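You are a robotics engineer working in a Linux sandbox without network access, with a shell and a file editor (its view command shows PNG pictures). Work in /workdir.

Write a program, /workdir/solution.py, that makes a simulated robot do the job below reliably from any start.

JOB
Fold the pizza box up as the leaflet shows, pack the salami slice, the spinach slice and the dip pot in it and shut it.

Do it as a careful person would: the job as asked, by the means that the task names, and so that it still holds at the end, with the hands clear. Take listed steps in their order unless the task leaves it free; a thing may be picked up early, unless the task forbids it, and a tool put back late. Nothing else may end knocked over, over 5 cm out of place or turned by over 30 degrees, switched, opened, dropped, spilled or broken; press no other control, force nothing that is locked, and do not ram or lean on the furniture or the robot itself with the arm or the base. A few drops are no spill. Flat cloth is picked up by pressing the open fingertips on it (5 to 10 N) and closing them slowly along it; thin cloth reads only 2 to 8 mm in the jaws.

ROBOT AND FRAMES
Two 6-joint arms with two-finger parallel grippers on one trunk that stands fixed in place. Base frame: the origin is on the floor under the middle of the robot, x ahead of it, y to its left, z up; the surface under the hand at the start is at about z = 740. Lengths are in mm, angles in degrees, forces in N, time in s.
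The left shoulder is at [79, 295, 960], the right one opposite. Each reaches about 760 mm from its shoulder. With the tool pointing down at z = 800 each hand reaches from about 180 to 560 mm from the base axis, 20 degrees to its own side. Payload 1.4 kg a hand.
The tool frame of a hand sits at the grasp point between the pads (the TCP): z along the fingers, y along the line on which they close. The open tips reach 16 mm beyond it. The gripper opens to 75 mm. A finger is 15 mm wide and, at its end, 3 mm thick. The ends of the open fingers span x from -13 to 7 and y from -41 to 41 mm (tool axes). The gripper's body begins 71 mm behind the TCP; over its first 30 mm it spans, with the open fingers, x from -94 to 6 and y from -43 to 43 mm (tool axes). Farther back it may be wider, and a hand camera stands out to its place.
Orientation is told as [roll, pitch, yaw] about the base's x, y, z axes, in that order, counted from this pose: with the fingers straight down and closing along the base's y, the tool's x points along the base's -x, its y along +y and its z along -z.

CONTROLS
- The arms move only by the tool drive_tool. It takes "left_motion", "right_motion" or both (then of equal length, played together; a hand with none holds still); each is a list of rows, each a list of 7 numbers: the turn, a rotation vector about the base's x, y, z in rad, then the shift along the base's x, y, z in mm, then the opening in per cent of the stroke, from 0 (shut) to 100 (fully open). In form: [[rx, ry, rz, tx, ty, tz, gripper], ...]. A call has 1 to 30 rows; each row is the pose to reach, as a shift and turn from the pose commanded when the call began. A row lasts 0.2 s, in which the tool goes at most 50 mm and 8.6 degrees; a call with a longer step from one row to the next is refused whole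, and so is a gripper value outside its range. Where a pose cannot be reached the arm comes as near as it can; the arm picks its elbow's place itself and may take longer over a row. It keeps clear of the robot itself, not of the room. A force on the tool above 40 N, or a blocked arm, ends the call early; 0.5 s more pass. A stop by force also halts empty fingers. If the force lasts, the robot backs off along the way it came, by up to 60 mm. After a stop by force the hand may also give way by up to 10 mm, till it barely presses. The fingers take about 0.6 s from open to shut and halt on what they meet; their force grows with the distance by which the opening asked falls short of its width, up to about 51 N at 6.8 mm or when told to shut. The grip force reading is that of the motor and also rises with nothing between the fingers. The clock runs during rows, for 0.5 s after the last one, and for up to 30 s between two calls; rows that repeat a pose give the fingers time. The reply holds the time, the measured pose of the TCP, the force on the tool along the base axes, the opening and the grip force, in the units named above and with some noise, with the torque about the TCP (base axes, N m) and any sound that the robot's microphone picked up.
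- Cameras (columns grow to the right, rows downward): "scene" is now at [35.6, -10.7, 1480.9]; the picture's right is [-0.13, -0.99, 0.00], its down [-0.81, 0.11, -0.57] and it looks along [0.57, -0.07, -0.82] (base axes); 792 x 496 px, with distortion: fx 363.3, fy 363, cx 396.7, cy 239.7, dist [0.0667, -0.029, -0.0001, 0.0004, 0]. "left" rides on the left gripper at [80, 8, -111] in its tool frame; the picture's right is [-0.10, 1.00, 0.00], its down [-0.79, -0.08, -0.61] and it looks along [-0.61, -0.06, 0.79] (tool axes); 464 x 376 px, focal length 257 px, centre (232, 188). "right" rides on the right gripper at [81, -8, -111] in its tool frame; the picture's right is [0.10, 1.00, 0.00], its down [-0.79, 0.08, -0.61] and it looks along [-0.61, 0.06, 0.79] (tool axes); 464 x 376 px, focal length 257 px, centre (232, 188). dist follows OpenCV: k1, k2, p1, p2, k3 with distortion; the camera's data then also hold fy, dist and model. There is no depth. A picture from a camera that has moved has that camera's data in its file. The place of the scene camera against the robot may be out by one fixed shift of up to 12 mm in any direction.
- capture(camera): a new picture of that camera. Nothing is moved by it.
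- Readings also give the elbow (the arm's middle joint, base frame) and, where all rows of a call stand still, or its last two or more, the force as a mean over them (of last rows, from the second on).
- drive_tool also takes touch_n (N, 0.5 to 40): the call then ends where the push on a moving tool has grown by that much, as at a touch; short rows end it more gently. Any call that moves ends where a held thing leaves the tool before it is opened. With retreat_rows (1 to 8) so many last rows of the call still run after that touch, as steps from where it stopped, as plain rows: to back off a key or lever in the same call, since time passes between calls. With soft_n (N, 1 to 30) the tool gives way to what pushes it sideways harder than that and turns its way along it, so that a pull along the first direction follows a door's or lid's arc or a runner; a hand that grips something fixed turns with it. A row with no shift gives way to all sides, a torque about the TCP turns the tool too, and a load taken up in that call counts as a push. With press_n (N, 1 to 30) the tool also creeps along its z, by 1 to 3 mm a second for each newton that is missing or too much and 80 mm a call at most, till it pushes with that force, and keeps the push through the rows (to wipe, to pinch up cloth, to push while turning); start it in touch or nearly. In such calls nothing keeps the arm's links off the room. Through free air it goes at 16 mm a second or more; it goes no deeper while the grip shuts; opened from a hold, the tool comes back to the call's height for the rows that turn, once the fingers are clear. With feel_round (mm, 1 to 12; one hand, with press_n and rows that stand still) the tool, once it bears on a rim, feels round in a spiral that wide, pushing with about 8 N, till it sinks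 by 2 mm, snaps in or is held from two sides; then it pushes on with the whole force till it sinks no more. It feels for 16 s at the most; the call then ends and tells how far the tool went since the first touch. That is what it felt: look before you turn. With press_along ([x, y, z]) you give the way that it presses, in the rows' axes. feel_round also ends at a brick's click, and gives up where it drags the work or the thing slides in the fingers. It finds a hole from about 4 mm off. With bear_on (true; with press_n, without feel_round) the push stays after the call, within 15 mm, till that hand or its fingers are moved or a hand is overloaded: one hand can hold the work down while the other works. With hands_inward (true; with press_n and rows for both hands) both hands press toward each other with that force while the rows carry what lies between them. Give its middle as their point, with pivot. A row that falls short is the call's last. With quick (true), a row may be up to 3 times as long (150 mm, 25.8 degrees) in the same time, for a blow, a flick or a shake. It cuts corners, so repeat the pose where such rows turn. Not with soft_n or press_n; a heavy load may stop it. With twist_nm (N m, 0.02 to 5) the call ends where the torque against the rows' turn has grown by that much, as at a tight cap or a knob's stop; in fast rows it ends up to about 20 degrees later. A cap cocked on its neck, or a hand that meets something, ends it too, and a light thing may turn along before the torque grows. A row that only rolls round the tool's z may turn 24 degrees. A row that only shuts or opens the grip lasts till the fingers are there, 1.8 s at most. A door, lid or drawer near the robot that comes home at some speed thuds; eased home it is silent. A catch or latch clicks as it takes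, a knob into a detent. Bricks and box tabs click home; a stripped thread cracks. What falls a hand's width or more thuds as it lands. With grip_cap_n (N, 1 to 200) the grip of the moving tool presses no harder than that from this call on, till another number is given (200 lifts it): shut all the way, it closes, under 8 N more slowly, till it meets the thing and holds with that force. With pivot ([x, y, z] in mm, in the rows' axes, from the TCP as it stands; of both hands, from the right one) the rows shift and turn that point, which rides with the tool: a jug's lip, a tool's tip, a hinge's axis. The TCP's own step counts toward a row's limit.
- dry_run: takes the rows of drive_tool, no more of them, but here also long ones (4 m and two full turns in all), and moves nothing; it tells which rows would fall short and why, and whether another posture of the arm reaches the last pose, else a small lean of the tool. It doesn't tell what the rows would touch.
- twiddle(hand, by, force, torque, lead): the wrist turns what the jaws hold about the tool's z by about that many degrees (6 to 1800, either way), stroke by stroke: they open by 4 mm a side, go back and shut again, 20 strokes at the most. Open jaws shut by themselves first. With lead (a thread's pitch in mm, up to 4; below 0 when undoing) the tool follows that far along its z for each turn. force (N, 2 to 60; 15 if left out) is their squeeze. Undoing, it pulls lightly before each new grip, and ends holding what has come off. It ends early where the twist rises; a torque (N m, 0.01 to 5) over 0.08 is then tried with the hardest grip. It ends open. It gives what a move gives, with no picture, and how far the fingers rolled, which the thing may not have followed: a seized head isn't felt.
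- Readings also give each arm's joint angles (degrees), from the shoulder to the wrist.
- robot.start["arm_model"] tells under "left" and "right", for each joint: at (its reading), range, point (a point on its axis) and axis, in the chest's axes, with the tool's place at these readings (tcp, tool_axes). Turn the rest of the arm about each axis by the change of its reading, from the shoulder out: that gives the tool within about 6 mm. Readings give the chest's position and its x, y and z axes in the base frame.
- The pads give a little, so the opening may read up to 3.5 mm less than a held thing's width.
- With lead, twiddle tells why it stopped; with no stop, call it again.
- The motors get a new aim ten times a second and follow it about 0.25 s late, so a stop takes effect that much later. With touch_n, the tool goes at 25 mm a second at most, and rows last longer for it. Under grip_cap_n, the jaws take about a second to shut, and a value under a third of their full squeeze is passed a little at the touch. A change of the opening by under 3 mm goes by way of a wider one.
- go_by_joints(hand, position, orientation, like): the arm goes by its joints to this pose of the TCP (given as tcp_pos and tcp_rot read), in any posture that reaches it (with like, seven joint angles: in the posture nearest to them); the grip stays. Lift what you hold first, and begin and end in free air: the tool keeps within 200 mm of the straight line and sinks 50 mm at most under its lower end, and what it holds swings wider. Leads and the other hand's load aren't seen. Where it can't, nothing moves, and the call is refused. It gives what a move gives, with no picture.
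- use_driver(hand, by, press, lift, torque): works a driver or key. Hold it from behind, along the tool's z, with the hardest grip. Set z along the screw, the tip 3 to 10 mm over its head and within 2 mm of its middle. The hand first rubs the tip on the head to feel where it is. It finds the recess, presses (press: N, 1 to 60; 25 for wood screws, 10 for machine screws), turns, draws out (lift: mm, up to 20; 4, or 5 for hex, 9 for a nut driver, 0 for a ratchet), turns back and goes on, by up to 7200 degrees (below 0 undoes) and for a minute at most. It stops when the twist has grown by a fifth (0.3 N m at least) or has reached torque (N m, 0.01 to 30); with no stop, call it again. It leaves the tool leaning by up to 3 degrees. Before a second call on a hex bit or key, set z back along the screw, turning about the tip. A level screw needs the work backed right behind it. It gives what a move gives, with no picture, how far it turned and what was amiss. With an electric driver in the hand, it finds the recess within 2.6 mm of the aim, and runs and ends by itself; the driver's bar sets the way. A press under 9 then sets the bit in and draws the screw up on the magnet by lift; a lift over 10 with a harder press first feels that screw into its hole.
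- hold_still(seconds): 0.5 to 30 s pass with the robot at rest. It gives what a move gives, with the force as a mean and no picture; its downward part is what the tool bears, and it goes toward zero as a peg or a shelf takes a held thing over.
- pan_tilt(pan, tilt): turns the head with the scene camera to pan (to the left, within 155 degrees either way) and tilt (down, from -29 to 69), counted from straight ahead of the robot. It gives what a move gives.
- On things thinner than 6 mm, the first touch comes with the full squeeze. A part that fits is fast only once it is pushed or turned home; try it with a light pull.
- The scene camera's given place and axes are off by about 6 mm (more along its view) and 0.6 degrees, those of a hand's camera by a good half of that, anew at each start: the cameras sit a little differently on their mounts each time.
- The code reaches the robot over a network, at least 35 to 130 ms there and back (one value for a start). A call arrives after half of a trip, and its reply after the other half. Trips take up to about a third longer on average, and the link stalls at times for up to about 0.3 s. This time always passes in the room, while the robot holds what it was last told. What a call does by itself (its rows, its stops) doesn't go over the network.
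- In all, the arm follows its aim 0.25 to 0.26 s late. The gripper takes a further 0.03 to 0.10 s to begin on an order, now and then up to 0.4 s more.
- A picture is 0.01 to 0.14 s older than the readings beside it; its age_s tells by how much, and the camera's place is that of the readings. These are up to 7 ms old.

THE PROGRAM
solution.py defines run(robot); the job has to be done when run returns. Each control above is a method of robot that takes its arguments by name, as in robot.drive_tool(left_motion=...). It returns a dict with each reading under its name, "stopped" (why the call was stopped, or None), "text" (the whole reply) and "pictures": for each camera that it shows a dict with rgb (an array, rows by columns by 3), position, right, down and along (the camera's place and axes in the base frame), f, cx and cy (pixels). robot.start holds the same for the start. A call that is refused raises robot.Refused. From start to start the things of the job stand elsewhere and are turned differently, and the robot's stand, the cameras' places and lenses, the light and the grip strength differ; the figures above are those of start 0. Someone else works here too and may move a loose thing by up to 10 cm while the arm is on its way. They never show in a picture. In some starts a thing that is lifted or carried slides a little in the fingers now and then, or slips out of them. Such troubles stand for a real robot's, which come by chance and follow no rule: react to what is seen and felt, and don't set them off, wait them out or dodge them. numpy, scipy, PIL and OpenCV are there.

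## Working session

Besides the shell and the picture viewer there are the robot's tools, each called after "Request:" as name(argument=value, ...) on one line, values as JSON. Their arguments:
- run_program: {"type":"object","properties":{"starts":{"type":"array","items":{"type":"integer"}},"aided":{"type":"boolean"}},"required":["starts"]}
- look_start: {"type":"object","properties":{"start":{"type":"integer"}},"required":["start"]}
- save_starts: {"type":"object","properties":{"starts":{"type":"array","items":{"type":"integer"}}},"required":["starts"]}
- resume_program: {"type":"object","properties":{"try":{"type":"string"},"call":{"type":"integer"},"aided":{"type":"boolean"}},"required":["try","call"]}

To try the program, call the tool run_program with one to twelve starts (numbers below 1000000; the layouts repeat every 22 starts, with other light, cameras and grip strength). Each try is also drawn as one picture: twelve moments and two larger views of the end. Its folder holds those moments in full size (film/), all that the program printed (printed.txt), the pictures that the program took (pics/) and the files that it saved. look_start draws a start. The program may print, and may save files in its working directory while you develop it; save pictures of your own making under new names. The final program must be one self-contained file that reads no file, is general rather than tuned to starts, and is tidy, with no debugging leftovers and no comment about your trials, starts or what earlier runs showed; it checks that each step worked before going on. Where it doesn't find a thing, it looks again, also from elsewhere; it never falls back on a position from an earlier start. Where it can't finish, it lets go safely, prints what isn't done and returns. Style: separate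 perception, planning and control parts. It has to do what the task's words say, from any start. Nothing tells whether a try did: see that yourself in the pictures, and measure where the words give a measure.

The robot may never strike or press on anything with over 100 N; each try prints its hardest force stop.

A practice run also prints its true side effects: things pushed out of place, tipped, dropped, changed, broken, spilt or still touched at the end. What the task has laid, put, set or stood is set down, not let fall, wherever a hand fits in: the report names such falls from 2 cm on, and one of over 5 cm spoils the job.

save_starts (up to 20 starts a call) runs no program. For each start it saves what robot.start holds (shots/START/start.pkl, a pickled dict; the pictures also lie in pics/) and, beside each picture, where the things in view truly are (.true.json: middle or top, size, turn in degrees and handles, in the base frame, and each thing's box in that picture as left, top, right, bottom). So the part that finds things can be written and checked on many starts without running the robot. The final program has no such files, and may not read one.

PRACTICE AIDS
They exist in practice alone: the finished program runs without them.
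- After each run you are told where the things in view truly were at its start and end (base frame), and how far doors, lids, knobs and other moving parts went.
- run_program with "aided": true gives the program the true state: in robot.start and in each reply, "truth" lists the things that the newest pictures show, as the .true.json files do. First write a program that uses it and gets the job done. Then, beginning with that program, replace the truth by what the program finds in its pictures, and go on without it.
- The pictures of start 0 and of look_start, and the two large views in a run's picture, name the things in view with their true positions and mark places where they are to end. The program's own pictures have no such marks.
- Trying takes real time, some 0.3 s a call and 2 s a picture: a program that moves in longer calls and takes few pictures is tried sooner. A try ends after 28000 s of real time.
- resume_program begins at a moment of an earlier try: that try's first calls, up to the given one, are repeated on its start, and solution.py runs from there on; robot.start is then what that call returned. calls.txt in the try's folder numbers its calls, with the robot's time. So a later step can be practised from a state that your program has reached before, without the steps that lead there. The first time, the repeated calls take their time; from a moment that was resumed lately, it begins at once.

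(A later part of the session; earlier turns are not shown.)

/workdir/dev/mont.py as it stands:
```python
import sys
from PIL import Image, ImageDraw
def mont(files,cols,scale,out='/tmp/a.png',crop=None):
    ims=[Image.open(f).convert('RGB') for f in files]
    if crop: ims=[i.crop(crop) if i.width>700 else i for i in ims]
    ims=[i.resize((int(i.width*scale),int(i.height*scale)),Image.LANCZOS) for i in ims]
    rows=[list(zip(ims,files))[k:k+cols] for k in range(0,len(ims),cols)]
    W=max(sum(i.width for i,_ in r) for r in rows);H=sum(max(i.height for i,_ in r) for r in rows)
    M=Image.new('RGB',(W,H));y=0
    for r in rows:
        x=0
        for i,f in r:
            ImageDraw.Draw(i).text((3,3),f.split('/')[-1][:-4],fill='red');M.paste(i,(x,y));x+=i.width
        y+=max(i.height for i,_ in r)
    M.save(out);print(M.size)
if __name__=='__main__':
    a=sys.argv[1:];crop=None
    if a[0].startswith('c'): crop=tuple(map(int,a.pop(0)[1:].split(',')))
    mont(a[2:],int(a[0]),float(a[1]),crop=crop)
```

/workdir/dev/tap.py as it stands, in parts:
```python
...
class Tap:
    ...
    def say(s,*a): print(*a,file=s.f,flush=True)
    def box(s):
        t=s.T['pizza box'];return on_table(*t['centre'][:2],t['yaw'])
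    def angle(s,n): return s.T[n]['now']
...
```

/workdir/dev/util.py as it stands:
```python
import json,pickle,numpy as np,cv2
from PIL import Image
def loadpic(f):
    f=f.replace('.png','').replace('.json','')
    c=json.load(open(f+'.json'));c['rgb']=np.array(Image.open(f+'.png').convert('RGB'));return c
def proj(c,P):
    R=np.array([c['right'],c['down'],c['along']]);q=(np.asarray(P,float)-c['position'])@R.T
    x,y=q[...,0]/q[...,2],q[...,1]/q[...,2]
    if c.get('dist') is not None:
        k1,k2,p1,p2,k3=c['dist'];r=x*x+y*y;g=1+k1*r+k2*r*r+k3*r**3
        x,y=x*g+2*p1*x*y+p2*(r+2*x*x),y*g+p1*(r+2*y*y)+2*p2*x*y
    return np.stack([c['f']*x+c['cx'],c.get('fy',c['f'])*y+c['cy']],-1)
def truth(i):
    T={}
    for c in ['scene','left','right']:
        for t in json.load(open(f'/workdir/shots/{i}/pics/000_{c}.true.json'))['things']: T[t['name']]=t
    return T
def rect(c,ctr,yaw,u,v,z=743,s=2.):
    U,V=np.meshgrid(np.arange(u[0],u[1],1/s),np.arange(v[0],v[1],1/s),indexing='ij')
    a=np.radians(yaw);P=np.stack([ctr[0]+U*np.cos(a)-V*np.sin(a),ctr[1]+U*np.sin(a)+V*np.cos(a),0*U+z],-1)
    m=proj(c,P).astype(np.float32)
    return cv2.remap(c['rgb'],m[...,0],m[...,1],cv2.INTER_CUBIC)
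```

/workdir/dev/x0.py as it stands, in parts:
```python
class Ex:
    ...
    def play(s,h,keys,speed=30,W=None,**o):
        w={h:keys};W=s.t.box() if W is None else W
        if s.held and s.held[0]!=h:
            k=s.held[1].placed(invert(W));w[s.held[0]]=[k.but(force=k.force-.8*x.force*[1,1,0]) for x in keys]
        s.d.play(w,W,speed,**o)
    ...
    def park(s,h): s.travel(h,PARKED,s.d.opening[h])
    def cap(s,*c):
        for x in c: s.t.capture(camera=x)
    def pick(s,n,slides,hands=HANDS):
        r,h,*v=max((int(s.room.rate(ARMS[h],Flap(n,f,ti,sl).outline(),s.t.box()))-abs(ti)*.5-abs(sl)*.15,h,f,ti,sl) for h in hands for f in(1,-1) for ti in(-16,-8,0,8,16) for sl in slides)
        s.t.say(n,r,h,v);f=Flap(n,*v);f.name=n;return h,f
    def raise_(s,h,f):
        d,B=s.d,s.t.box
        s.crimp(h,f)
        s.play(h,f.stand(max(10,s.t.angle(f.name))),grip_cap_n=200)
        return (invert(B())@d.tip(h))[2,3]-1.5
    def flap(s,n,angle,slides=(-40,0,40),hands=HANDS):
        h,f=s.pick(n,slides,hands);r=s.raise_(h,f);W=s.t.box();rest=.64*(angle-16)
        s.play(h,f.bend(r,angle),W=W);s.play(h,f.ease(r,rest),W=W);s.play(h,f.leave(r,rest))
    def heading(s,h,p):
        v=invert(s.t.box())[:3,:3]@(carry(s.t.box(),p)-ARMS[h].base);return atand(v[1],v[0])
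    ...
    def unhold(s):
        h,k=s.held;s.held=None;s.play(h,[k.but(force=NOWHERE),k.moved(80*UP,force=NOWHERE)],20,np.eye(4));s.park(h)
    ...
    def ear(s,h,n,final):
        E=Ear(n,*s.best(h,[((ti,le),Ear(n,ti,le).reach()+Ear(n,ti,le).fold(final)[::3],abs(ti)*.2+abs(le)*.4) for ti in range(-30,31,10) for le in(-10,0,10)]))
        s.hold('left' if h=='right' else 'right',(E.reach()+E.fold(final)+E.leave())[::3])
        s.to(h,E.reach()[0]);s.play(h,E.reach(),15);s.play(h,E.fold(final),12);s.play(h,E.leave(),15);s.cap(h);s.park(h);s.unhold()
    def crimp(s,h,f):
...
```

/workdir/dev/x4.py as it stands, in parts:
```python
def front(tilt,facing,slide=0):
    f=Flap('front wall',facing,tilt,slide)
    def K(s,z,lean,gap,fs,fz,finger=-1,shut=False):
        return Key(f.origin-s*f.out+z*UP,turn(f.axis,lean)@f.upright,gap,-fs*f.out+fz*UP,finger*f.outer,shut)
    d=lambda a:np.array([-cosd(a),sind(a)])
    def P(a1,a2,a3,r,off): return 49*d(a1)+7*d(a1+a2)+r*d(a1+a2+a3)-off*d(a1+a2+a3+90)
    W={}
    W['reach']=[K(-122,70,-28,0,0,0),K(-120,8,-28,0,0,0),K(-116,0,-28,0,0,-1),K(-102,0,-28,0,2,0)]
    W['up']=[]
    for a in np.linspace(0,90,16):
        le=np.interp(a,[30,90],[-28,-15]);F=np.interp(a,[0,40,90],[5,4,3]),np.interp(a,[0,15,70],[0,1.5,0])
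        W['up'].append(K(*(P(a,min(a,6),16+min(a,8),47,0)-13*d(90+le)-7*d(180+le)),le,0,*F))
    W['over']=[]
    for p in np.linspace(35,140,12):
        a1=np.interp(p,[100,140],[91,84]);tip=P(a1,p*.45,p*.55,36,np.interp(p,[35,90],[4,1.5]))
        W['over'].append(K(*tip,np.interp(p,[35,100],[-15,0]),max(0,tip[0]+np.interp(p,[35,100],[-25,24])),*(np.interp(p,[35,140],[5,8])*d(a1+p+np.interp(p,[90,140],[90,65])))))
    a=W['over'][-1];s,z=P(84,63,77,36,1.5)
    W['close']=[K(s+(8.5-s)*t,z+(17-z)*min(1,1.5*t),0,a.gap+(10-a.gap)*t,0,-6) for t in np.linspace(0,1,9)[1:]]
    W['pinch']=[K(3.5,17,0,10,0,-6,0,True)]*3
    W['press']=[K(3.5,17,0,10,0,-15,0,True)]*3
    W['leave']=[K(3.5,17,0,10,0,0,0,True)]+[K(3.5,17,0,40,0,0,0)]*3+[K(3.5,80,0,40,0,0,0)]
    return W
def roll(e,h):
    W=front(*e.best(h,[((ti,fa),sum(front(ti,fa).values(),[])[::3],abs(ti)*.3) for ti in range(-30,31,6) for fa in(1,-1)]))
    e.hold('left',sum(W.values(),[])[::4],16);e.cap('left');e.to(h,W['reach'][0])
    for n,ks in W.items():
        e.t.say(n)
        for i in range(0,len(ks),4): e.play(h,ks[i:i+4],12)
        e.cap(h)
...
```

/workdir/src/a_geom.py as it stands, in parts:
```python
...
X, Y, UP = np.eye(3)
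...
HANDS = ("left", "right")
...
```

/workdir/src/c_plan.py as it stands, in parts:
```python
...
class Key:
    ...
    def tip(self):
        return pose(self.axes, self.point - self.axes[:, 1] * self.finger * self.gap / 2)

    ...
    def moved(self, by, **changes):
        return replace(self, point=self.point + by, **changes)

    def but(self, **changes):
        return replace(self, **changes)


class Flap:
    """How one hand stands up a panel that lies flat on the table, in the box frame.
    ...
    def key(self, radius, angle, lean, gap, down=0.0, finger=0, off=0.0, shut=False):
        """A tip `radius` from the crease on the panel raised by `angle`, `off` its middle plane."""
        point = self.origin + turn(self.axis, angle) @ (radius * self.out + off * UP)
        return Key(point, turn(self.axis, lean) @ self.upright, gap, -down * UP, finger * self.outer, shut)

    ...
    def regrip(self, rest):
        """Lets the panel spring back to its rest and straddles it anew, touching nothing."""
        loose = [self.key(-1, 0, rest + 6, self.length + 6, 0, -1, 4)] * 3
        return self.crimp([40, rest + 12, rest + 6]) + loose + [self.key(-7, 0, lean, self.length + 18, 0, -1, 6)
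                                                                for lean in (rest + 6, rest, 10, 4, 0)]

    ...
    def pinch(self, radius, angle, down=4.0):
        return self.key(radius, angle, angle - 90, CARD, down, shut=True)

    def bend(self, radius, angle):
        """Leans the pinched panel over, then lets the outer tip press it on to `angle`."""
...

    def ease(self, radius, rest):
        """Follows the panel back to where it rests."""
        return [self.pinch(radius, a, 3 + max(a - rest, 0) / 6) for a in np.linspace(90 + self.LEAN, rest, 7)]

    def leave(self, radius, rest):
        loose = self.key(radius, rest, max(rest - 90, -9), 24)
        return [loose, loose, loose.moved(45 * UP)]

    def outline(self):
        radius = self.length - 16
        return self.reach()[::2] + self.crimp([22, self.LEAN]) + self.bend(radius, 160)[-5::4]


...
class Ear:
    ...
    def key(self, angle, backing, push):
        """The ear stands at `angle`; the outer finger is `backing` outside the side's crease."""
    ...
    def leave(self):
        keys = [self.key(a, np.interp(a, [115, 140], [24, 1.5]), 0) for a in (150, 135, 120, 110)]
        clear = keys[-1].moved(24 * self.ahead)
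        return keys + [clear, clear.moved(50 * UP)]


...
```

Request:
resume_program(try="028_start2", call=13, aided=true)

```text
start 2: the program ran to its end; ended at 37 s after 7 calls; force stops 1, the hardest at 40 N; side effects: pizza box right side is still touched; picture: runs/034_start2/film.png
truly, at the start (base frame, mm): pizza box middle [393.0, 113.0, 741.0], turned 47.0 degrees; salami slice middle [577.0, -106.0, 760.0], turned -117.0 degrees; pizza box inside top [391.0, 114.0, 743.0], turned 47.0 degrees; spinach slice middle [655.0, -151.0, 760.0], turned -123.0 degrees; dip pot middle [734.0, -191.0, 762.0], turned -110.0 degrees; pizza box left front ear middle [402.0, -56.0, 741.0], turned to -0.0 degrees (shut 90.0, open 0.0); pizza box left back ear middle [225.0, 111.0, 741.0], turned to 0.0 degrees (shut 90.0, open 0.0); pizza box left side middle [313.0, 28.0, 741.0], turned to 0.0 degrees (shut 90.0, open 0.0); pizza box back wall middle [304.0, 196.0, 741.0], turned to -0.0 degrees (shut 90.0, open 0.0); pizza box left lid wing middle [144.0, 200.0, 741.0], turned to 0.0 degrees (shut 90.0, open 0.0); pizza box inner wall middle [521.0, -8.0, 741.0], turned to 0.0 degrees (shut 90.0, open 0.0); pizza box wall top middle [501.0, 10.0, 741.0], turned to -0.0 degrees (shut 90.0, open 0.0); pizza box front wall middle [481.0, 30.0, 741.0], turned to -0.0 degrees (shut 90.0, open 0.0); pizza box lid middle [220.0, 275.0, 741.0], turned to 0.0 degrees (shut 90.0, open 0.0); pizza box right back ear middle [384.0, 280.0, 741.0], turned to 0.0 degrees (shut 90.0, open 0.0); pizza box right side middle [472.0, 197.0, 741.0], turned to 0.0 degrees (shut 90.0, open 0.0)
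truly, at the end (base frame, mm): pizza box middle [370.0, 87.0, 741.0], turned 45.0 degrees; salami slice middle [577.0, -106.0, 760.0], turned -117.0 degrees; pizza box inside top [369.0, 89.0, 743.0], turned 45.0 degrees; spinach slice middle [655.0, -151.0, 760.0], turned -123.0 degrees; dip pot middle [734.0, -191.0, 762.0], turned -110.0 degrees; pizza box right side middle [431.0, 148.0, 766.0], turned to 102.1 degrees (shut 90.0, open 0.0); pizza box right back ear middle [349.0, 236.0, 766.0], turned to -8.3 degrees (shut 90.0, open 0.0); pizza box right front ear middle [520.0, 65.0, 766.0], turned to -8.1 degrees (shut 90.0, open 0.0); pizza box back wall middle [285.0, 173.0, 741.0], turned to -0.0 degrees (shut 90.0, open 0.0); pizza box front wall middle [456.0, 1.0, 742.0], turned to 0.1 degrees (shut 90.0, open 0.0); pizza box wall top middle [475.0, -18.0, 742.0], turned to 0.0 degrees (shut 90.0, open 0.0); pizza box left side middle [288.0, 5.0, 742.0], turned to 0.1 degrees (shut 90.0, open 0.0); pizza box inner wall middle [495.0, -38.0, 742.0], turned to 0.0 degrees (shut 90.0, open 0.0); pizza box left back ear middle [203.0, 91.0, 742.0], turned to 0.2 degrees (shut 90.0, open 0.0); pizza box right lid wing middle [276.0, 333.0, 742.0], turned to 0.7 degrees (shut 90.0, open 0.0); pizza box left front ear middle [374.0, -81.0, 742.0], turned to 0.2 degrees (shut 90.0, open 0.0)
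truly, parts that move: pizza box left front ear turns from 90 (shut) to 0 (open) degrees: -0 at the start, -0 to 0.2 on the way, 0.2 at the end; pizza box left back ear turns from 90 (shut) to 0 (open) degrees: 0 at the start, 0 to 0.2 on the way, 0.2 at the end; pizza box left side turns from 90 (shut) to 0 (open) degrees: 0 at the start, 0 to 0.1 on the way, 0.1 at the end; pizza box back wall turns from 90 (shut) to 0 (open) degrees: -0 at the start, -0 to 0.2 on the way, -0 at the end; pizza box left lid wing turns from 90 (shut) to 0 (open) degrees: 0 at the start, 0 to 0 on the way, 0 at the end; pizza box inner wall turns from 90 (shut) to 0 (open) degrees: 0 at the start, 0 to 0 on the way, 0 at the end; pizza box wall top turns from 90 (shut) to 0 (open) degrees: -0 at the start, -0 to -0 on the way, 0 at the end; pizza box front wall turns from 90 (shut) to 0 (open) degrees: -0 at the start, -0 to 0.6 on the way, 0.1 at the end
```

```bash
cd /workdir; dev/lg
```

```text
/workdir/runs/034_start2
0 pb=380,99,47 rs=139 rbe=-4 rfe=-4
1 rs=140
2 rfe=-5
3 l g2/50 F-1,2,27 @60,3,19 rs=143 rfe=-13
4 l g23/6 F5,1,31 @64,5,1 pb=377,96,46 rs=146 rfe=-23
5 l g23/8 F6,2,32 @63,6,-2 rfe=-24
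6 l g24/9 F6,2,35 @62,6,-2 rs=147 rfe=-25
7 l g22/0 F-1,-1,3 @82,12,10 pb=371,89,45 rs=102 rfe=-8 stops so far: 1, the hardest at 40 N stopped in row 3 (left hand): the force on the tool passed its limit at 40 N (the readings are from after the stop); the commanded pose is now the measured one
TROUBLE a move ended early: stopped in row 3 (left hand): the force on the tool passed its limit at 40 N (the readings are from after the stop); the commanded pose is now the measured one
```

```bash
cd /workdir; cat > dev/x5.py <<'E'
def main(t):
    e=Ex(t);d=e.d;e.cap('scene','left');h='left';f=Flap('right side',-1,0,0);W=t.box();r=38
    e.play(h,f.leave(r,80)[::-1]+[f.pinch(r,82,0)]*3+[f.pinch(r,88,3)],12);W=t.box()
    e.play(h,f.bend(r,138),W=W)
    def K(a,le,g,F):
        k=f.key(r,a,le,g,F,1,-1.5);return k.but(force=k.force-.2*F*f.out)
    e.play(h,[K(138,45,6,13),K(139,35,12,13),K(140,25,18,14),K(141,15,22,14)],W=W)
    for a,F in((144,16),(148,18),(152,20),(156,22),(160,24)): e.play(h,[K(a,15,22,F)]*3,W=W)
    e.cap('left')
    e.play(h,[K(150,15,22,16),K(142,25,18,13),K(140,40,10,12),f.pinch(r,138,10)],W=W);e.play(h,f.ease(r,88),W=W);e.play(h,f.leave(r,88))
E
dev/mk x0 x5
```

```text
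(no output)
```

Request:
resume_program(try="028_start2", call=15, aided=true)

```text
start 2: the program ran to its end; ended at 53 s after 14 calls; force stops 0; side effects: none; picture: runs/035_start2/film.png
truly, at the start (base frame, mm): pizza box middle [393.0, 113.0, 741.0], turned 47.0 degrees; salami slice middle [577.0, -106.0, 760.0], turned -117.0 degrees; pizza box inside top [391.0, 114.0, 743.0], turned 47.0 degrees; spinach slice middle [655.0, -151.0, 760.0], turned -123.0 degrees; dip pot middle [734.0, -191.0, 762.0], turned -110.0 degrees; pizza box left front ear middle [402.0, -56.0, 741.0], turned to -0.0 degrees (shut 90.0, open 0.0); pizza box left back ear middle [225.0, 111.0, 741.0], turned to 0.0 degrees (shut 90.0, open 0.0); pizza box left side middle [313.0, 28.0, 741.0], turned to 0.0 degrees (shut 90.0, open 0.0); pizza box back wall middle [304.0, 196.0, 741.0], turned to -0.0 degrees (shut 90.0, open 0.0); pizza box left lid wing middle [144.0, 200.0, 741.0], turned to 0.0 degrees (shut 90.0, open 0.0); pizza box inner wall middle [521.0, -8.0, 741.0], turned to 0.0 degrees (shut 90.0, open 0.0); pizza box wall top middle [501.0, 10.0, 741.0], turned to -0.0 degrees (shut 90.0, open 0.0); pizza box front wall middle [481.0, 30.0, 741.0], turned to -0.0 degrees (shut 90.0, open 0.0); pizza box lid middle [220.0, 275.0, 741.0], turned to 0.0 degrees (shut 90.0, open 0.0); pizza box right back ear middle [384.0, 280.0, 741.0], turned to 0.0 degrees (shut 90.0, open 0.0); pizza box right side middle [472.0, 197.0, 741.0], turned to 0.0 degrees (shut 90.0, open 0.0)
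truly, at the end (base frame, mm): pizza box middle [310.0, 81.0, 742.0], turned 31.0 degrees; salami slice middle [577.0, -106.0, 760.0], turned -117.0 degrees; pizza box inside top [309.0, 83.0, 743.0], turned 31.0 degrees; spinach slice middle [655.0, -151.0, 760.0], turned -123.0 degrees; dip pot middle [734.0, -191.0, 762.0], turned -110.0 degrees; pizza box right side middle [408.0, 141.0, 751.0], turned to 21.8 degrees (shut 90.0, open 0.0); pizza box right back ear middle [345.0, 244.0, 751.0], turned to 0.2 degrees (shut 90.0, open 0.0); pizza box right front ear middle [472.0, 36.0, 751.0], turned to 0.2 degrees (shut 90.0, open 0.0); pizza box back wall middle [247.0, 185.0, 742.0], turned to -0.0 degrees (shut 90.0, open 0.0); pizza box front wall middle [373.0, -22.0, 742.0], turned to 0.1 degrees (shut 90.0, open 0.0); pizza box wall top middle [388.0, -46.0, 742.0], turned to -0.0 degrees (shut 90.0, open 0.0); pizza box inner wall middle [402.0, -69.0, 742.0], turned to -0.0 degrees (shut 90.0, open 0.0); pizza box left side middle [211.0, 21.0, 742.0], turned to 0.1 degrees (shut 90.0, open 0.0); pizza box left back ear middle [148.0, 124.0, 742.0], turned to 0.2 degrees (shut 90.0, open 0.0); pizza box right lid wing middle [276.0, 342.0, 742.0], turned to 1.2 degrees (shut 90.0, open 0.0); pizza box left front ear middle [275.0, -84.0, 742.0], turned to 0.2 degrees (shut 90.0, open 0.0)
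truly, parts that move: pizza box left front ear turns from 90 (shut) to 0 (open) degrees: -0 at the start, -0 to 0.2 on the way, 0.2 at the end; pizza box left back ear turns from 90 (shut) to 0 (open) degrees: 0 at the start, 0 to 0.2 on the way, 0.2 at the end; pizza box left side turns from 90 (shut) to 0 (open) degrees: 0 at the start, 0 to 0.1 on the way, 0.1 at the end; pizza box back wall turns from 90 (shut) to 0 (open) degrees: -0 at the start, -0 to 0.8 on the way, -0 at the end; pizza box left lid wing turns from 90 (shut) to 0 (open) degrees: 0 at the start, 0 to 0 on the way, 0 at the end; pizza box inner wall turns from 90 (shut) to 0 (open) degrees: 0 at the start, 0 to 0 on the way, -0 at the end; pizza box wall top turns from 90 (shut) to 0 (open) degrees: -0 at the start, -0 to -0 on the way, -0 at the end; pizza box front wall turns from 90 (shut) to 0 (open) degrees: -0 at the start, -0 to 0.3 on the way, 0.1 at the end
```

```bash
cd /workdir; dev/lg
```

```text
/workdir/runs/035_start2
0 pb=379,97,46 rs=72
3 l g0/39 F3,-3,2 @114,-1,44 pb=369,90,45 rs=64
4 l g0/39 F2,0,7 @109,-1,7 pb=317,67,37/3 rs=18
5 l g21/0 F0,3,6 @114,1,4 pb=284,65,27 rs=3
6 l g21/0 F2,1,7 @114,1,4 pb=284,65,27/1 rs=0
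7 l g21/0 F2,2,10 @113,1,3
8 l g21/0 F3,0,14 @113,1,3
9 l g21/0 F6,1,16 @112,0,3
10 l g21/0 F4,3,19 @112,0,3
12 l g0/35 F-1,4,5 @109,0,4 pb=303,74,29/1 rs=2
13 l g0/36 F-4,5,0 @143,2,35 pb=310,81,31 rs=22
14 l g24/0 F2,-3,-1 @94,2,87
```

```bash
cd /workdir; sed -i 's/e.play(h,f.leave(r,80)\[::-1\]+\[f.pinch(r,82,0)\]\*3/e.play(h,[k.but(gap=50) for k in f.leave(r-3,72)[::-1]]+[f.key(r-2,74,-9,g) for g in(40,30,20,12,6)]+[f.pinch(r-2,78,0)]*3/' dev/x5.py; dev/mk x0 x5
```

```text
(no output)
```

Request:
resume_program(try="028_start2", call=15, aided=true)

```text
start 2: the program ran to its end; ended at 55 s after 14 calls; force stops 0; side effects: none; picture: runs/036_start2/film.png
truly, at the start (base frame, mm): pizza box middle [393.0, 113.0, 741.0], turned 47.0 degrees; salami slice middle [577.0, -106.0, 760.0], turned -117.0 degrees; pizza box inside top [391.0, 114.0, 743.0], turned 47.0 degrees; spinach slice middle [655.0, -151.0, 760.0], turned -123.0 degrees; dip pot middle [734.0, -191.0, 762.0], turned -110.0 degrees; pizza box left front ear middle [402.0, -56.0, 741.0], turned to -0.0 degrees (shut 90.0, open 0.0); pizza box left back ear middle [225.0, 111.0, 741.0], turned to 0.0 degrees (shut 90.0, open 0.0); pizza box left side middle [313.0, 28.0, 741.0], turned to 0.0 degrees (shut 90.0, open 0.0); pizza box back wall middle [304.0, 196.0, 741.0], turned to -0.0 degrees (shut 90.0, open 0.0); pizza box left lid wing middle [144.0, 200.0, 741.0], turned to 0.0 degrees (shut 90.0, open 0.0); pizza box inner wall middle [521.0, -8.0, 741.0], turned to 0.0 degrees (shut 90.0, open 0.0); pizza box wall top middle [501.0, 10.0, 741.0], turned to -0.0 degrees (shut 90.0, open 0.0); pizza box front wall middle [481.0, 30.0, 741.0], turned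 to -0.0 degrees (shut 90.0, open 0.0); pizza box lid middle [220.0, 275.0, 741.0], turned to 0.0 degrees (shut 90.0, open 0.0); pizza box right back ear middle [384.0, 280.0, 741.0], turned to 0.0 degrees (shut 90.0, open 0.0); pizza box right side middle [472.0, 197.0, 741.0], turned to 0.0 degrees (shut 90.0, open 0.0)
truly, at the end (base frame, mm): pizza box middle [374.0, 93.0, 742.0], turned 46.0 degrees; salami slice middle [577.0, -106.0, 760.0], turned -117.0 degrees; pizza box inside top [373.0, 94.0, 743.0], turned 46.0 degrees; spinach slice middle [655.0, -151.0, 760.0], turned -123.0 degrees; dip pot middle [734.0, -191.0, 762.0], turned -110.0 degrees; pizza box right side middle [439.0, 160.0, 766.0], turned to 84.9 degrees (shut 90.0, open 0.0); pizza box right back ear middle [354.0, 246.0, 766.0], turned to -6.8 degrees (shut 90.0, open 0.0); pizza box right front ear middle [530.0, 78.0, 766.0], turned to -6.6 degrees (shut 90.0, open 0.0); pizza box back wall middle [287.0, 177.0, 742.0], turned to -0.2 degrees (shut 90.0, open 0.0); pizza box front wall middle [462.0, 9.0, 742.0], turned to 0.0 degrees (shut 90.0, open 0.0); pizza box wall top middle [482.0, -11.0, 742.0], turned to -0.1 degrees (shut 90.0, open 0.0); pizza box inner wall middle [502.0, -30.0, 742.0], turned to -0.0 degrees (shut 90.0, open 0.0); pizza box left side middle [294.0, 9.0, 742.0], turned to 0.1 degrees (shut 90.0, open 0.0); pizza box leaflet middle [605.0, 340.0, 873.0], turned -40.0 degrees; pizza box right lid wing middle [274.0, 336.0, 742.0], turned to 0.7 degrees (shut 90.0, open 0.0); pizza box left back ear middle [207.0, 93.0, 742.0], turned to 0.6 degrees (shut 90.0, open 0.0)
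truly, parts that move: pizza box left front ear turns from 90 (shut) to 0 (open) degrees: -0 at the start, -0 to 0.3 on the way, 0.3 at the end; pizza box left back ear turns from 90 (shut) to 0 (open) degrees: 0 at the start, 0 to 0.6 on the way, 0.6 at the end; pizza box left side turns from 90 (shut) to 0 (open) degrees: 0 at the start, 0 to 0.1 on the way, 0.1 at the end; pizza box back wall turns from 90 (shut) to 0 (open) degrees: -0 at the start, -0.2 to 0.3 on the way, -0.2 at the end; pizza box left lid wing turns from 90 (shut) to 0 (open) degrees: 0 at the start, 0 to 0 on the way, 0 at the end; pizza box inner wall turns from 90 (shut) to 0 (open) degrees: 0 at the start, 0 to 0 on the way, -0 at the end; pizza box wall top turns from 90 (shut) to 0 (open) degrees: -0 at the start, -0.1 to -0 on the way, -0.1 at the end; pizza box front wall turns from 90 (shut) to 0 (open) degrees: -0 at the start, -0 to 0.3 on the way, 0 at the end
```

```bash
cd /workdir; dev/lg
```

```text
/workdir/runs/036_start2
0 pb=379,97,46 rs=72
3 l g2/50 F4,-6,2 @96,0,42 pb=376,95,46 rs=86
4 l g2/51 F0,1,13 @61,1,28 rs=138 rbe=-2 rfe=-2
5 l g22/2 F3,-1,8 @60,0,16 pb=364,88,44 rs=139 rbe=-7 rfe=-7
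6 l g22/2 F3,-1,12 @59,1,15 rs=140 rbe=-8 rfe=-8
7 l g22/3 F3,-1,13 @59,1,15 rs=141 rbe=-10 rfe=-10
8 l g23/4 F5,-1,16 @57,1,14 rs=142 rbe=-13 rfe=-13
9 l g23/4 F6,-1,19 @56,0,13 rs=144 rbe=-17 rfe=-17
10 l g23/4 F6,0,21 @55,1,12 rs=146 rbe=-21 rfe=-21
12 l g2/50 F0,3,7 @76,2,17 pb=360,81,45 rs=135 rbe=-7 rfe=-7
13 l g2/51 F-3,5,0 @95,2,36 pb=374,93,46/3 rs=85
14 l g24/0 F0,0,-1 @93,2,86 pb=374,93,46
```

```bash
cd /workdir; cat > dev/x5.py <<'E'
def main(t):
    e=Ex(t);d=e.d;e.cap('scene','left');h='left';f=Flap('right side',-1,0,0);W=t.box();r=38
    def K(a,le,g,F):
        k=f.key(r,a,le,g,F,1,-1.5);return k.but(force=k.force-.1*F*f.out)
    e.play(h,[k.but(gap=50) for k in f.leave(r-3,72)[::-1]],12)
    for F,wait in((0,15),(12,0),(15,0),(18,0),(21,0),(21,10)):
        t.say('trial',F,wait);a=t.angle('right side')
        e.play(h,[f.key(r-2,a,-9,g) for g in(40,30,20,12,6)]+[f.pinch(r-2,a+4,0)]*3+[f.pinch(r,88,3)],12);W=t.box()
        e.play(h,f.bend(r,138)+[f.pinch(r,141,F)]*(3 if F else 0),W=W)
        if wait: d.reply=t.hold_still(seconds=wait)
        e.play(h,f.ease(r,95)+[f.key(r,90,0,g) for g in(8,16,24,32,40,50,50)],W=W)
E
dev/mk x0 x5
```

```text
(no output)
```

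Request:
resume_program(try="028_start2", call=15, aided=true)

```text
start 2: the program ran to its end; ended at 120 s after 23 calls; force stops 0; side effects: none; picture: runs/037_start2/film.png
truly, at the start (base frame, mm): pizza box middle [393.0, 113.0, 741.0], turned 47.0 degrees; salami slice middle [577.0, -106.0, 760.0], turned -117.0 degrees; pizza box inside top [391.0, 114.0, 743.0], turned 47.0 degrees; spinach slice middle [655.0, -151.0, 760.0], turned -123.0 degrees; dip pot middle [734.0, -191.0, 762.0], turned -110.0 degrees; pizza box left front ear middle [402.0, -56.0, 741.0], turned to -0.0 degrees (shut 90.0, open 0.0); pizza box left back ear middle [225.0, 111.0, 741.0], turned to 0.0 degrees (shut 90.0, open 0.0); pizza box left side middle [313.0, 28.0, 741.0], turned to 0.0 degrees (shut 90.0, open 0.0); pizza box back wall middle [304.0, 196.0, 741.0], turned to -0.0 degrees (shut 90.0, open 0.0); pizza box left lid wing middle [144.0, 200.0, 741.0], turned to 0.0 degrees (shut 90.0, open 0.0); pizza box inner wall middle [521.0, -8.0, 741.0], turned to 0.0 degrees (shut 90.0, open 0.0); pizza box wall top middle [501.0, 10.0, 741.0], turned to -0.0 degrees (shut 90.0, open 0.0); pizza box front wall middle [481.0, 30.0, 741.0], turned to -0.0 degrees (shut 90.0, open 0.0); pizza box lid middle [220.0, 275.0, 741.0], turned to 0.0 degrees (shut 90.0, open 0.0); pizza box right back ear middle [384.0, 280.0, 741.0], turned to 0.0 degrees (shut 90.0, open 0.0); pizza box right side middle [472.0, 197.0, 741.0], turned to 0.0 degrees (shut 90.0, open 0.0)
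truly, at the end (base frame, mm): pizza box middle [355.0, 83.0, 741.0], turned 46.0 degrees; salami slice middle [577.0, -106.0, 760.0], turned -117.0 degrees; pizza box inside top [354.0, 84.0, 743.0], turned 46.0 degrees; spinach slice middle [655.0, -151.0, 760.0], turned -123.0 degrees; dip pot middle [734.0, -191.0, 762.0], turned -110.0 degrees; pizza box right side middle [420.0, 150.0, 766.0], turned to 85.6 degrees (shut 90.0, open 0.0); pizza box right front ear middle [510.0, 67.0, 766.0], turned to -4.7 degrees (shut 90.0, open 0.0); pizza box right back ear middle [335.0, 236.0, 766.0], turned to -5.2 degrees (shut 90.0, open 0.0); pizza box front wall middle [442.0, -1.0, 742.0], turned to 0.0 degrees (shut 90.0, open 0.0); pizza box back wall middle [268.0, 168.0, 741.0], turned to 0.0 degrees (shut 90.0, open 0.0); pizza box wall top middle [462.0, -21.0, 742.0], turned to -0.0 degrees (shut 90.0, open 0.0); pizza box inner wall middle [482.0, -40.0, 742.0], turned to -0.0 degrees (shut 90.0, open 0.0); pizza box left side middle [274.0, 0.0, 742.0], turned to 0.1 degrees (shut 90.0, open 0.0); pizza box left front ear middle [362.0, -85.0, 742.0], turned to 0.1 degrees (shut 90.0, open 0.0); pizza box left back ear middle [188.0, 84.0, 742.0], turned to 0.2 degrees (shut 90.0, open 0.0); pizza box right lid wing middle [256.0, 327.0, 742.0], turned to 0.6 degrees (shut 90.0, open 0.0)
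truly, parts that move: pizza box left front ear turns from 90 (shut) to 0 (open) degrees: -0 at the start, -0 to 0.2 on the way, 0.1 at the end; pizza box left back ear turns from 90 (shut) to 0 (open) degrees: 0 at the start, 0 to 0.2 on the way, 0.2 at the end; pizza box left side turns from 90 (shut) to 0 (open) degrees: 0 at the start, 0 to 0.1 on the way, 0.1 at the end; pizza box back wall turns from 90 (shut) to 0 (open) degrees: -0 at the start, -0.1 to 0.1 on the way, 0 at the end; pizza box left lid wing turns from 90 (shut) to 0 (open) degrees: 0 at the start, 0 to 0 on the way, 0 at the end; pizza box inner wall turns from 90 (shut) to 0 (open) degrees: 0 at the start, 0 to 0 on the way, -0 at the end; pizza box wall top turns from 90 (shut) to 0 (open) degrees: -0 at the start, -0 to -0 on the way, -0 at the end; pizza box front wall turns from 90 (shut) to 0 (open) degrees: -0 at the start, -0 to 0.2 on the way, 0 at the end
```

```bash
cd /workdir; dev/lg
```

```text
/workdir/runs/037_start2
0 pb=379,97,46 rs=72
3 l g50/0 F2,-6,0 @104,0,42
trial 0 15
4 l g2/51 F1,-1,5 @96,-1,43 pb=377,96,46 rs=86
5 l g2/51 F0,0,12 @60,1,28 rs=138 rbe=-2 rfe=-2
6 rs=139 rbe=-6 rfe=-6
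7 l g50/0 F-3,5,0 @93,0,44 pb=374,94,46 rs=82 rbe=0 rfe=0
trial 12 0
8 l g2/51 F2,-4,4 @96,0,41 pb=372,93,46 rs=86
9 l g2/51 F0,1,11 @60,1,26 rs=140 rbe=-6 rfe=-6
10 l g50/0 F0,0,0 @96,-1,42 pb=370,91,46 rs=82 rbe=0 rfe=0
trial 15 0
11 l g2/51 F2,-1,3 @95,-1,41 pb=369,91,46 rs=87
12 l g2/51 F0,2,14 @60,2,25 pb=369,90,46 rs=140 rbe=-6 rfe=-6
13 l g50/0 F-1,-1,0 @95,0,44 pb=366,89,46 rs=83 rbe=0 rfe=0
trial 18 0
14 l g2/51 F1,-3,2 @95,0,41 pb=364,88,46 rs=88
15 l g2/51 F0,1,18 @59,1,24 rs=140 rbe=-6 rfe=-6
16 l g50/0 F1,-1,0 @95,0,45 pb=362,86,46 rs=83 rbe=0 rfe=0
trial 21 0
17 l g2/51 F0,2,5 @95,1,40 pb=360,85,46 rs=87
18 l g2/51 F0,1,21 @59,2,24 pb=359,85,46 rs=140 rbe=-7 rfe=-7
19 l g50/0 F0,0,1 @95,0,43 pb=357,84,46 rs=83 rbe=0 rfe=0
trial 21 10
20 l g2/51 F2,-4,7 @95,1,41 pb=357,83,46 rs=87
21 l g2/51 F0,1,21 @58,2,24 pb=356,83,46 rs=141 rbe=-8 rfe=-8
22 rs=144 rbe=-17 rfe=-17
23 l g50/0 F-1,0,0 @95,-2,45 pb=355,83,46 rs=86 rbe=-5 rfe=-5
```

```bash
cd /workdir; python3 - <<'E'
s=open('src/c_plan.py').read()
a=s.index("    def ease(self");b=s.index("    def outline")
s=s[:a]+'''    def ease(self, radius, angle, rest):
        """Follows the panel back to where it rests and lets it go gently."""
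        keys = [self.pinch(radius, a, 3 + (a - rest - 10) / 5) for a in np.linspace(min(angle, 90 + self.LEAN), rest + 10, 7)]
        keys += [self.key(radius, rest + 6, max(rest - 84, -9), gap) for gap in (8, 16, 24, 32, 40, 48, 48)]
        return keys + [keys[-1].moved(45 * UP)]

'''+s[b:]
open('src/c_plan.py','w').write(s)
s=open('dev/x0.py').read()
a=s.index("    def flap(");b=s.index("    def heading")
s=s[:a]+'''    def flap(s,n,angle,wait,slides=(-40,0,40),hands=HANDS):
        h,f=s.pick(n,slides,hands);r=s.raise_(h,f);W=s.t.box();rest=.59*angle
        s.play(h,f.bend(r,angle),W=W)
        if wait: s.d.reply=s.t.hold_still(seconds=wait)
        s.play(h,f.ease(r,angle,rest),W=W)
'''+s[b:]
open('dev/x0.py','w').write(s)
s=open('dev/x4.py').read()
a=s.index("    W['up']=[]");b=s.index("    W['pinch']")
s=s[:a]+'''    W['up']=[]
    for a in np.linspace(0,78,14):
        le=np.interp(a,[30,78],[-24,-15]);F=np.interp(a,[0,40,78],[5,3.5,3]),np.interp(a,[0,15,70],[0,1.5,0])
        W['up'].append(K(*(P(a,min(a,6),16+min(a,10),47,0)-13*d(90+le)-7*d(180+le)),le,0,*F))
    W['over']=[]
    for p in np.linspace(38,140,14):
        a1=84;a2=np.interp(p,[38,74,180],[7,16,90]);tip=P(a1,a2,p-a2,35,np.interp(p,[35,90],[4,1.5]));l=tip-P(a1,a2,0,0,0)
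        F=np.linalg.solve([[tip[1],-tip[0]],[l[1],-l[0]]],[.28,np.interp(p-a2,[16,46,140],[0,.24,.42])])
        W['over'].append(K(*tip,np.interp(p,[35,100],[-15,0]),max(0,tip[0]+np.interp(p,[35,100],[-25,24])),*F))
    a=W['over'][-1];s,z=tip
    W['close']=[K(s+(8.5-s)*t,z+(17-z)*min(1,1.5*t),0,a.gap+(10-a.gap)*t,F[0]*(1-t),-6) for t in np.linspace(0,1,9)[1:]]
'''+s[b:]
s=s.replace("-28","-24")
s=s[:s.index("def main")]+'''def main(t):
    e=Ex(t);d=e.d;e.cap('scene','left');h='left';f=Flap('right side',-1,0,0);W=t.box()
    k=f.pinch(36,87,0);e.play(h,[k.but(gap=g,shut=False) for g in(40,30,20,10)]+[k]*3+[k.moved(8*Y)]+[k.moved(8*Y,gap=g,shut=False) for g in(10,20,30,40,40)]+[k.moved(50*UP,gap=40,shut=False)],10,W)
    e.flap('left side',142,0);e.park('left')
    h,f=e.pick('inner wall',(-40,-20,0,20,40),['right']);e.crimp(h,f);e.play(h,[f.regrip(19)[-1].moved(80*UP)],grip_cap_n=200);e.park(h)
    e.ear('left','right front ear',155);e.ear('right','left front ear',155);e.cap('scene')
    roll(e,'right');e.park('right');e.unhold();e.cap('scene')
'''
open('dev/x4.py','w').write(s)
E
dev/mk x0 x4; python3 dev/mock.py 37 23
```

```text
left side 14.0 left [1, 0, 0]
 inner wall 14.0 right [1, 8, 0]
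 best 6.0 (30, 0)
 hold 16 [-50.  70.   3.] 10.0
 best 12.0 (0, 0)
 hold 14 [ 0. 70.  3.] 10.0
 best 6.6000000000000005 (18, 1)
 hold 14 [ 0. 70.  3.] 10.0
 reach
 up
 over
 close
 pinch
 press
 leave
 mock done
```

Request:
resume_program(try="037_start2", call=38, aided=true)

```text
start 2: the program ran to its end; ended at 298 s after 76 calls; force stops 0; side effects: none; picture: runs/038_start2/film.png
truly, at the start (base frame, mm): pizza box middle [393.0, 113.0, 741.0], turned 47.0 degrees; salami slice middle [577.0, -106.0, 760.0], turned -117.0 degrees; pizza box inside top [391.0, 114.0, 743.0], turned 47.0 degrees; spinach slice middle [655.0, -151.0, 760.0], turned -123.0 degrees; dip pot middle [734.0, -191.0, 762.0], turned -110.0 degrees; pizza box left front ear middle [402.0, -56.0, 741.0], turned to -0.0 degrees (shut 90.0, open 0.0); pizza box left back ear middle [225.0, 111.0, 741.0], turned to 0.0 degrees (shut 90.0, open 0.0); pizza box left side middle [313.0, 28.0, 741.0], turned to 0.0 degrees (shut 90.0, open 0.0); pizza box back wall middle [304.0, 196.0, 741.0], turned to -0.0 degrees (shut 90.0, open 0.0); pizza box left lid wing middle [144.0, 200.0, 741.0], turned to 0.0 degrees (shut 90.0, open 0.0); pizza box inner wall middle [521.0, -8.0, 741.0], turned to 0.0 degrees (shut 90.0, open 0.0); pizza box wall top middle [501.0, 10.0, 741.0], turned to -0.0 degrees (shut 90.0, open 0.0); pizza box front wall middle [481.0, 30.0, 741.0], turned to -0.0 degrees (shut 90.0, open 0.0); pizza box lid middle [220.0, 275.0, 741.0], turned to 0.0 degrees (shut 90.0, open 0.0); pizza box right back ear middle [384.0, 280.0, 741.0], turned to 0.0 degrees (shut 90.0, open 0.0); pizza box right side middle [472.0, 197.0, 741.0],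 turned to 0.0 degrees (shut 90.0, open 0.0)
truly, at the end (base frame, mm): pizza box middle [356.0, 98.0, 741.0], turned 48.0 degrees; salami slice middle [577.0, -106.0, 760.0], turned -117.0 degrees; pizza box inside top [354.0, 99.0, 743.0], turned 48.0 degrees; spinach slice middle [655.0, -151.0, 760.0], turned -123.0 degrees; dip pot middle [734.0, -191.0, 762.0], turned -110.0 degrees; pizza box right back ear middle [341.0, 261.0, 758.0], turned to -2.8 degrees (shut 90.0, open 0.0); pizza box right lid wing middle [250.0, 339.0, 742.0], turned to 0.6 degrees (shut 90.0, open 0.0); pizza box back wall middle [266.0, 180.0, 742.0], turned to 0.1 degrees (shut 90.0, open 0.0); pizza box lid middle [181.0, 258.0, 742.0], turned to -0.2 degrees (shut 90.0, open 0.0); pizza box right side middle [429.0, 179.0, 759.0], turned to 44.3 degrees (shut 90.0, open 0.0); pizza box left back ear middle [195.0, 102.0, 761.0], turned to -0.3 degrees (shut 90.0, open 0.0); pizza box leaflet middle [605.0, 340.0, 873.0], turned -40.0 degrees; pizza box inner wall middle [434.0, 26.0, 818.0], turned to 30.1 degrees (shut 90.0, open 0.0); pizza box left front ear middle [369.0, -24.0, 778.0], turned to 91.9 degrees (shut 90.0, open 0.0); pizza box left lid wing middle [107.0, 182.0, 742.0], turned to 0.1 degrees (shut 90.0, open 0.0); pizza box right front ear middle [485.0, 100.0, 780.0], turned to 86.9 degrees (shut 90.0, open 0.0)
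truly, parts that move: pizza box left front ear turns from 90 (shut) to 0 (open) degrees: -0 at the start, -3.1 to 161.9 on the way, 91.9 at the end; pizza box left back ear turns from 90 (shut) to 0 (open) degrees: 0 at the start, -3 to 0.4 on the way, -0.3 at the end; pizza box left side turns from 90 (shut) to 0 (open) degrees: 0 at the start, 0 to 138.7 on the way, 55 at the end; pizza box back wall turns from 90 (shut) to 0 (open) degrees: -0 at the start, -0.1 to 4.1 on the way, 0.1 at the end; pizza box left lid wing turns from 90 (shut) to 0 (open) degrees: 0 at the start, 0 to 0.1 on the way, 0.1 at the end; pizza box inner wall turns from 90 (shut) to 0 (open) degrees: 0 at the start, 0 to 57.9 on the way, 30.1 at the end; pizza box wall top turns from 90 (shut) to 0 (open) degrees: -0 at the start, -0.3 to 16.3 on the way, 4.7 at the end; pizza box front wall turns from 90 (shut) to 0 (open) degrees: -0 at the start, -1.7 to 126.7 on the way, 72.1 at the end
```

```bash
cd /workdir; dev/lg | sed -E 's/ l g0[^r]* r g/ r g/' | grep -E '=|^[a-zA-Z]|click'; python3 dev/mont.py 4 .7 $(ls runs/038*/pics/*right.png|tail -7)
```

```text
0 pb=355,83,46 rs=86 rfe=-5 rbe=-5
3 l g40/0 F0,0,-1 @97,0,83 pb=350,82,46
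left side 12.0 left [1, 0, 0]
6 l g46/8 F-1,0,18 @-117,1,2 pb=349,80,46
8 l g46/15 F-3,-1,17 @-114,1,3 ls=3
9 l g46/20 F-5,-2,17 @-113,1,4 ls=6
10 l g45/21 F-2,2,19 @-105,1,20 ls=49
11 l g67/0 F0,3,1 @-119,1,7 pb=350,82,46 rs=85 ls=16
12 l g6/12 F0,1,2 @-107,-1,34 pb=356,90,47 ls=65
13 l g2/51 F-6,5,11 @-81,2,7 pb=365,103,48 ls=139 lfe=-3 lbe=-3
14 l g48/0 F1,0,-1 @-99,-2,76 pb=358,99,48 ls=71 lfe=0 lbe=0
inner wall 11.0 right [1, 16, 0]
18 r g48/11 F1,-1,16 @-1,-178,3 pb=358,98,48
19 r g46/15 F-3,-3,18 @-1,-176,4 iw=2
20 r g46/15 F-4,-3,17 @-1,-175,4 iw=4
21 r g41/18 F2,-5,17 @0,-177,7 iw=8
22 r g35/20 F2,1,19 @1,-168,25 wt=4 iw=47
23 r g66/0 F-4,1,0 @0,-179,10 wt=0 iw=18
best 6.0 (30, 0)
hold 16 [-50.  70.   3.] 10.0
30 l g22/0 F3,-5,2 @97,-104,50 r g0/39 F-2,2,14 @-53,70,8 pb=356,101,49 rs=98 rfe=24 fw=-2
31 l g62/0 F0,1,-1 @91,-103,71 r g0/40 F-1,1,14 @-54,70,8 pb=356,98,47 rs=86 rfe=9 fw=0
best 12.0 (0, 0)
hold 15 [ 0. 70.  3.] 10.0
40 r g22/0 F1,-1,0 @-90,-67,24 ls=85 lfe=31
41 r g62/0 F3,0,-2 @-87,-113,74 ls=71
best 4.800000000000001 (24, 1)
hold 14 [ 0. 70.  3.] 10.0
reach
up
53 r g0/39 F8,-6,-3 @0,-178,38 rs=69 rfe=11 fw=2 wt=10 iw=46
54 r g0/39 F-3,-3,-1 @1,-164,65 pb=355,98,47/4 rs=51 rfe=15 rbe=0 fw=7 bw=4 iw=56
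55 r g0/40 F1,-4,0 @2,-128,82 pb=355,98,47 rs=19 rfe=53 fw=46 bw=0 wt=11 iw=52 ls=53 lfe=58
56 r g0/39 F1,-2,0 @3,-97,90 rs=21 rfe=81 fw=73 wt=9 iw=46 lfe=84
over
58 r g18/0 F0,-3,2 @6,-100,87 rs=24 rfe=89 rbe=-2 fw=80 wt=8 iw=43 ls=55 lfe=90
59 r g52/0 F1,0,5 @6,-90,77 rs=28 rfe=114 fw=101 iw=46 ls=62 lfe=120
60 r g56/0 F-2,0,8 @7,-89,70 rs=30 rfe=122 fw=103 wt=11 iw=52 ls=65 lfe=129
61 r g51/1 F-5,1,11 @7,-87,65 rs=32 rfe=125 fw=104 wt=12 iw=55 ls=67 lfe=135
close
63 r g31/1 F-4,1,19 @7,-77,61 rs=33 rfe=129 wt=14 iw=58 ls=69 lfe=140
64 r g10/2 F-5,3,20 @7,-78,59 pb=355,98,48 rs=34 rfe=132 rbe=-3 fw=107 wt=16 iw=55 ls=66 lfe=149
65 ls=65
pinch
66 r g0/39 F-5,2,20 @8,-77,59 pb=356,98,48 rs=36 fw=111 wt=14 iw=47 ls=61 lfe=152
67 rfe=133
press
68 r g0/39 F-4,4,25 @7,-66,50 rs=41 rfe=148 fw=123 wt=16 iw=41 ls=48 lfe=162
69 rfe=149 ls=47
leave
70 r g40/1 F-6,1,10 @11,-83,51 rs=37 rfe=150 fw=127 wt=13 iw=40 ls=38 lfe=153
71 r g40/0 F-2,-1,-2 @1,-96,80 rs=41 rfe=114 fw=102 wt=5 iw=31 ls=52 lfe=115
73 r g40/0 F2,0,-1 @-326,-234,327 rs=44 rfe=87 fw=72 iw=30 ls=55 lfe=92
(1296, 526)
```

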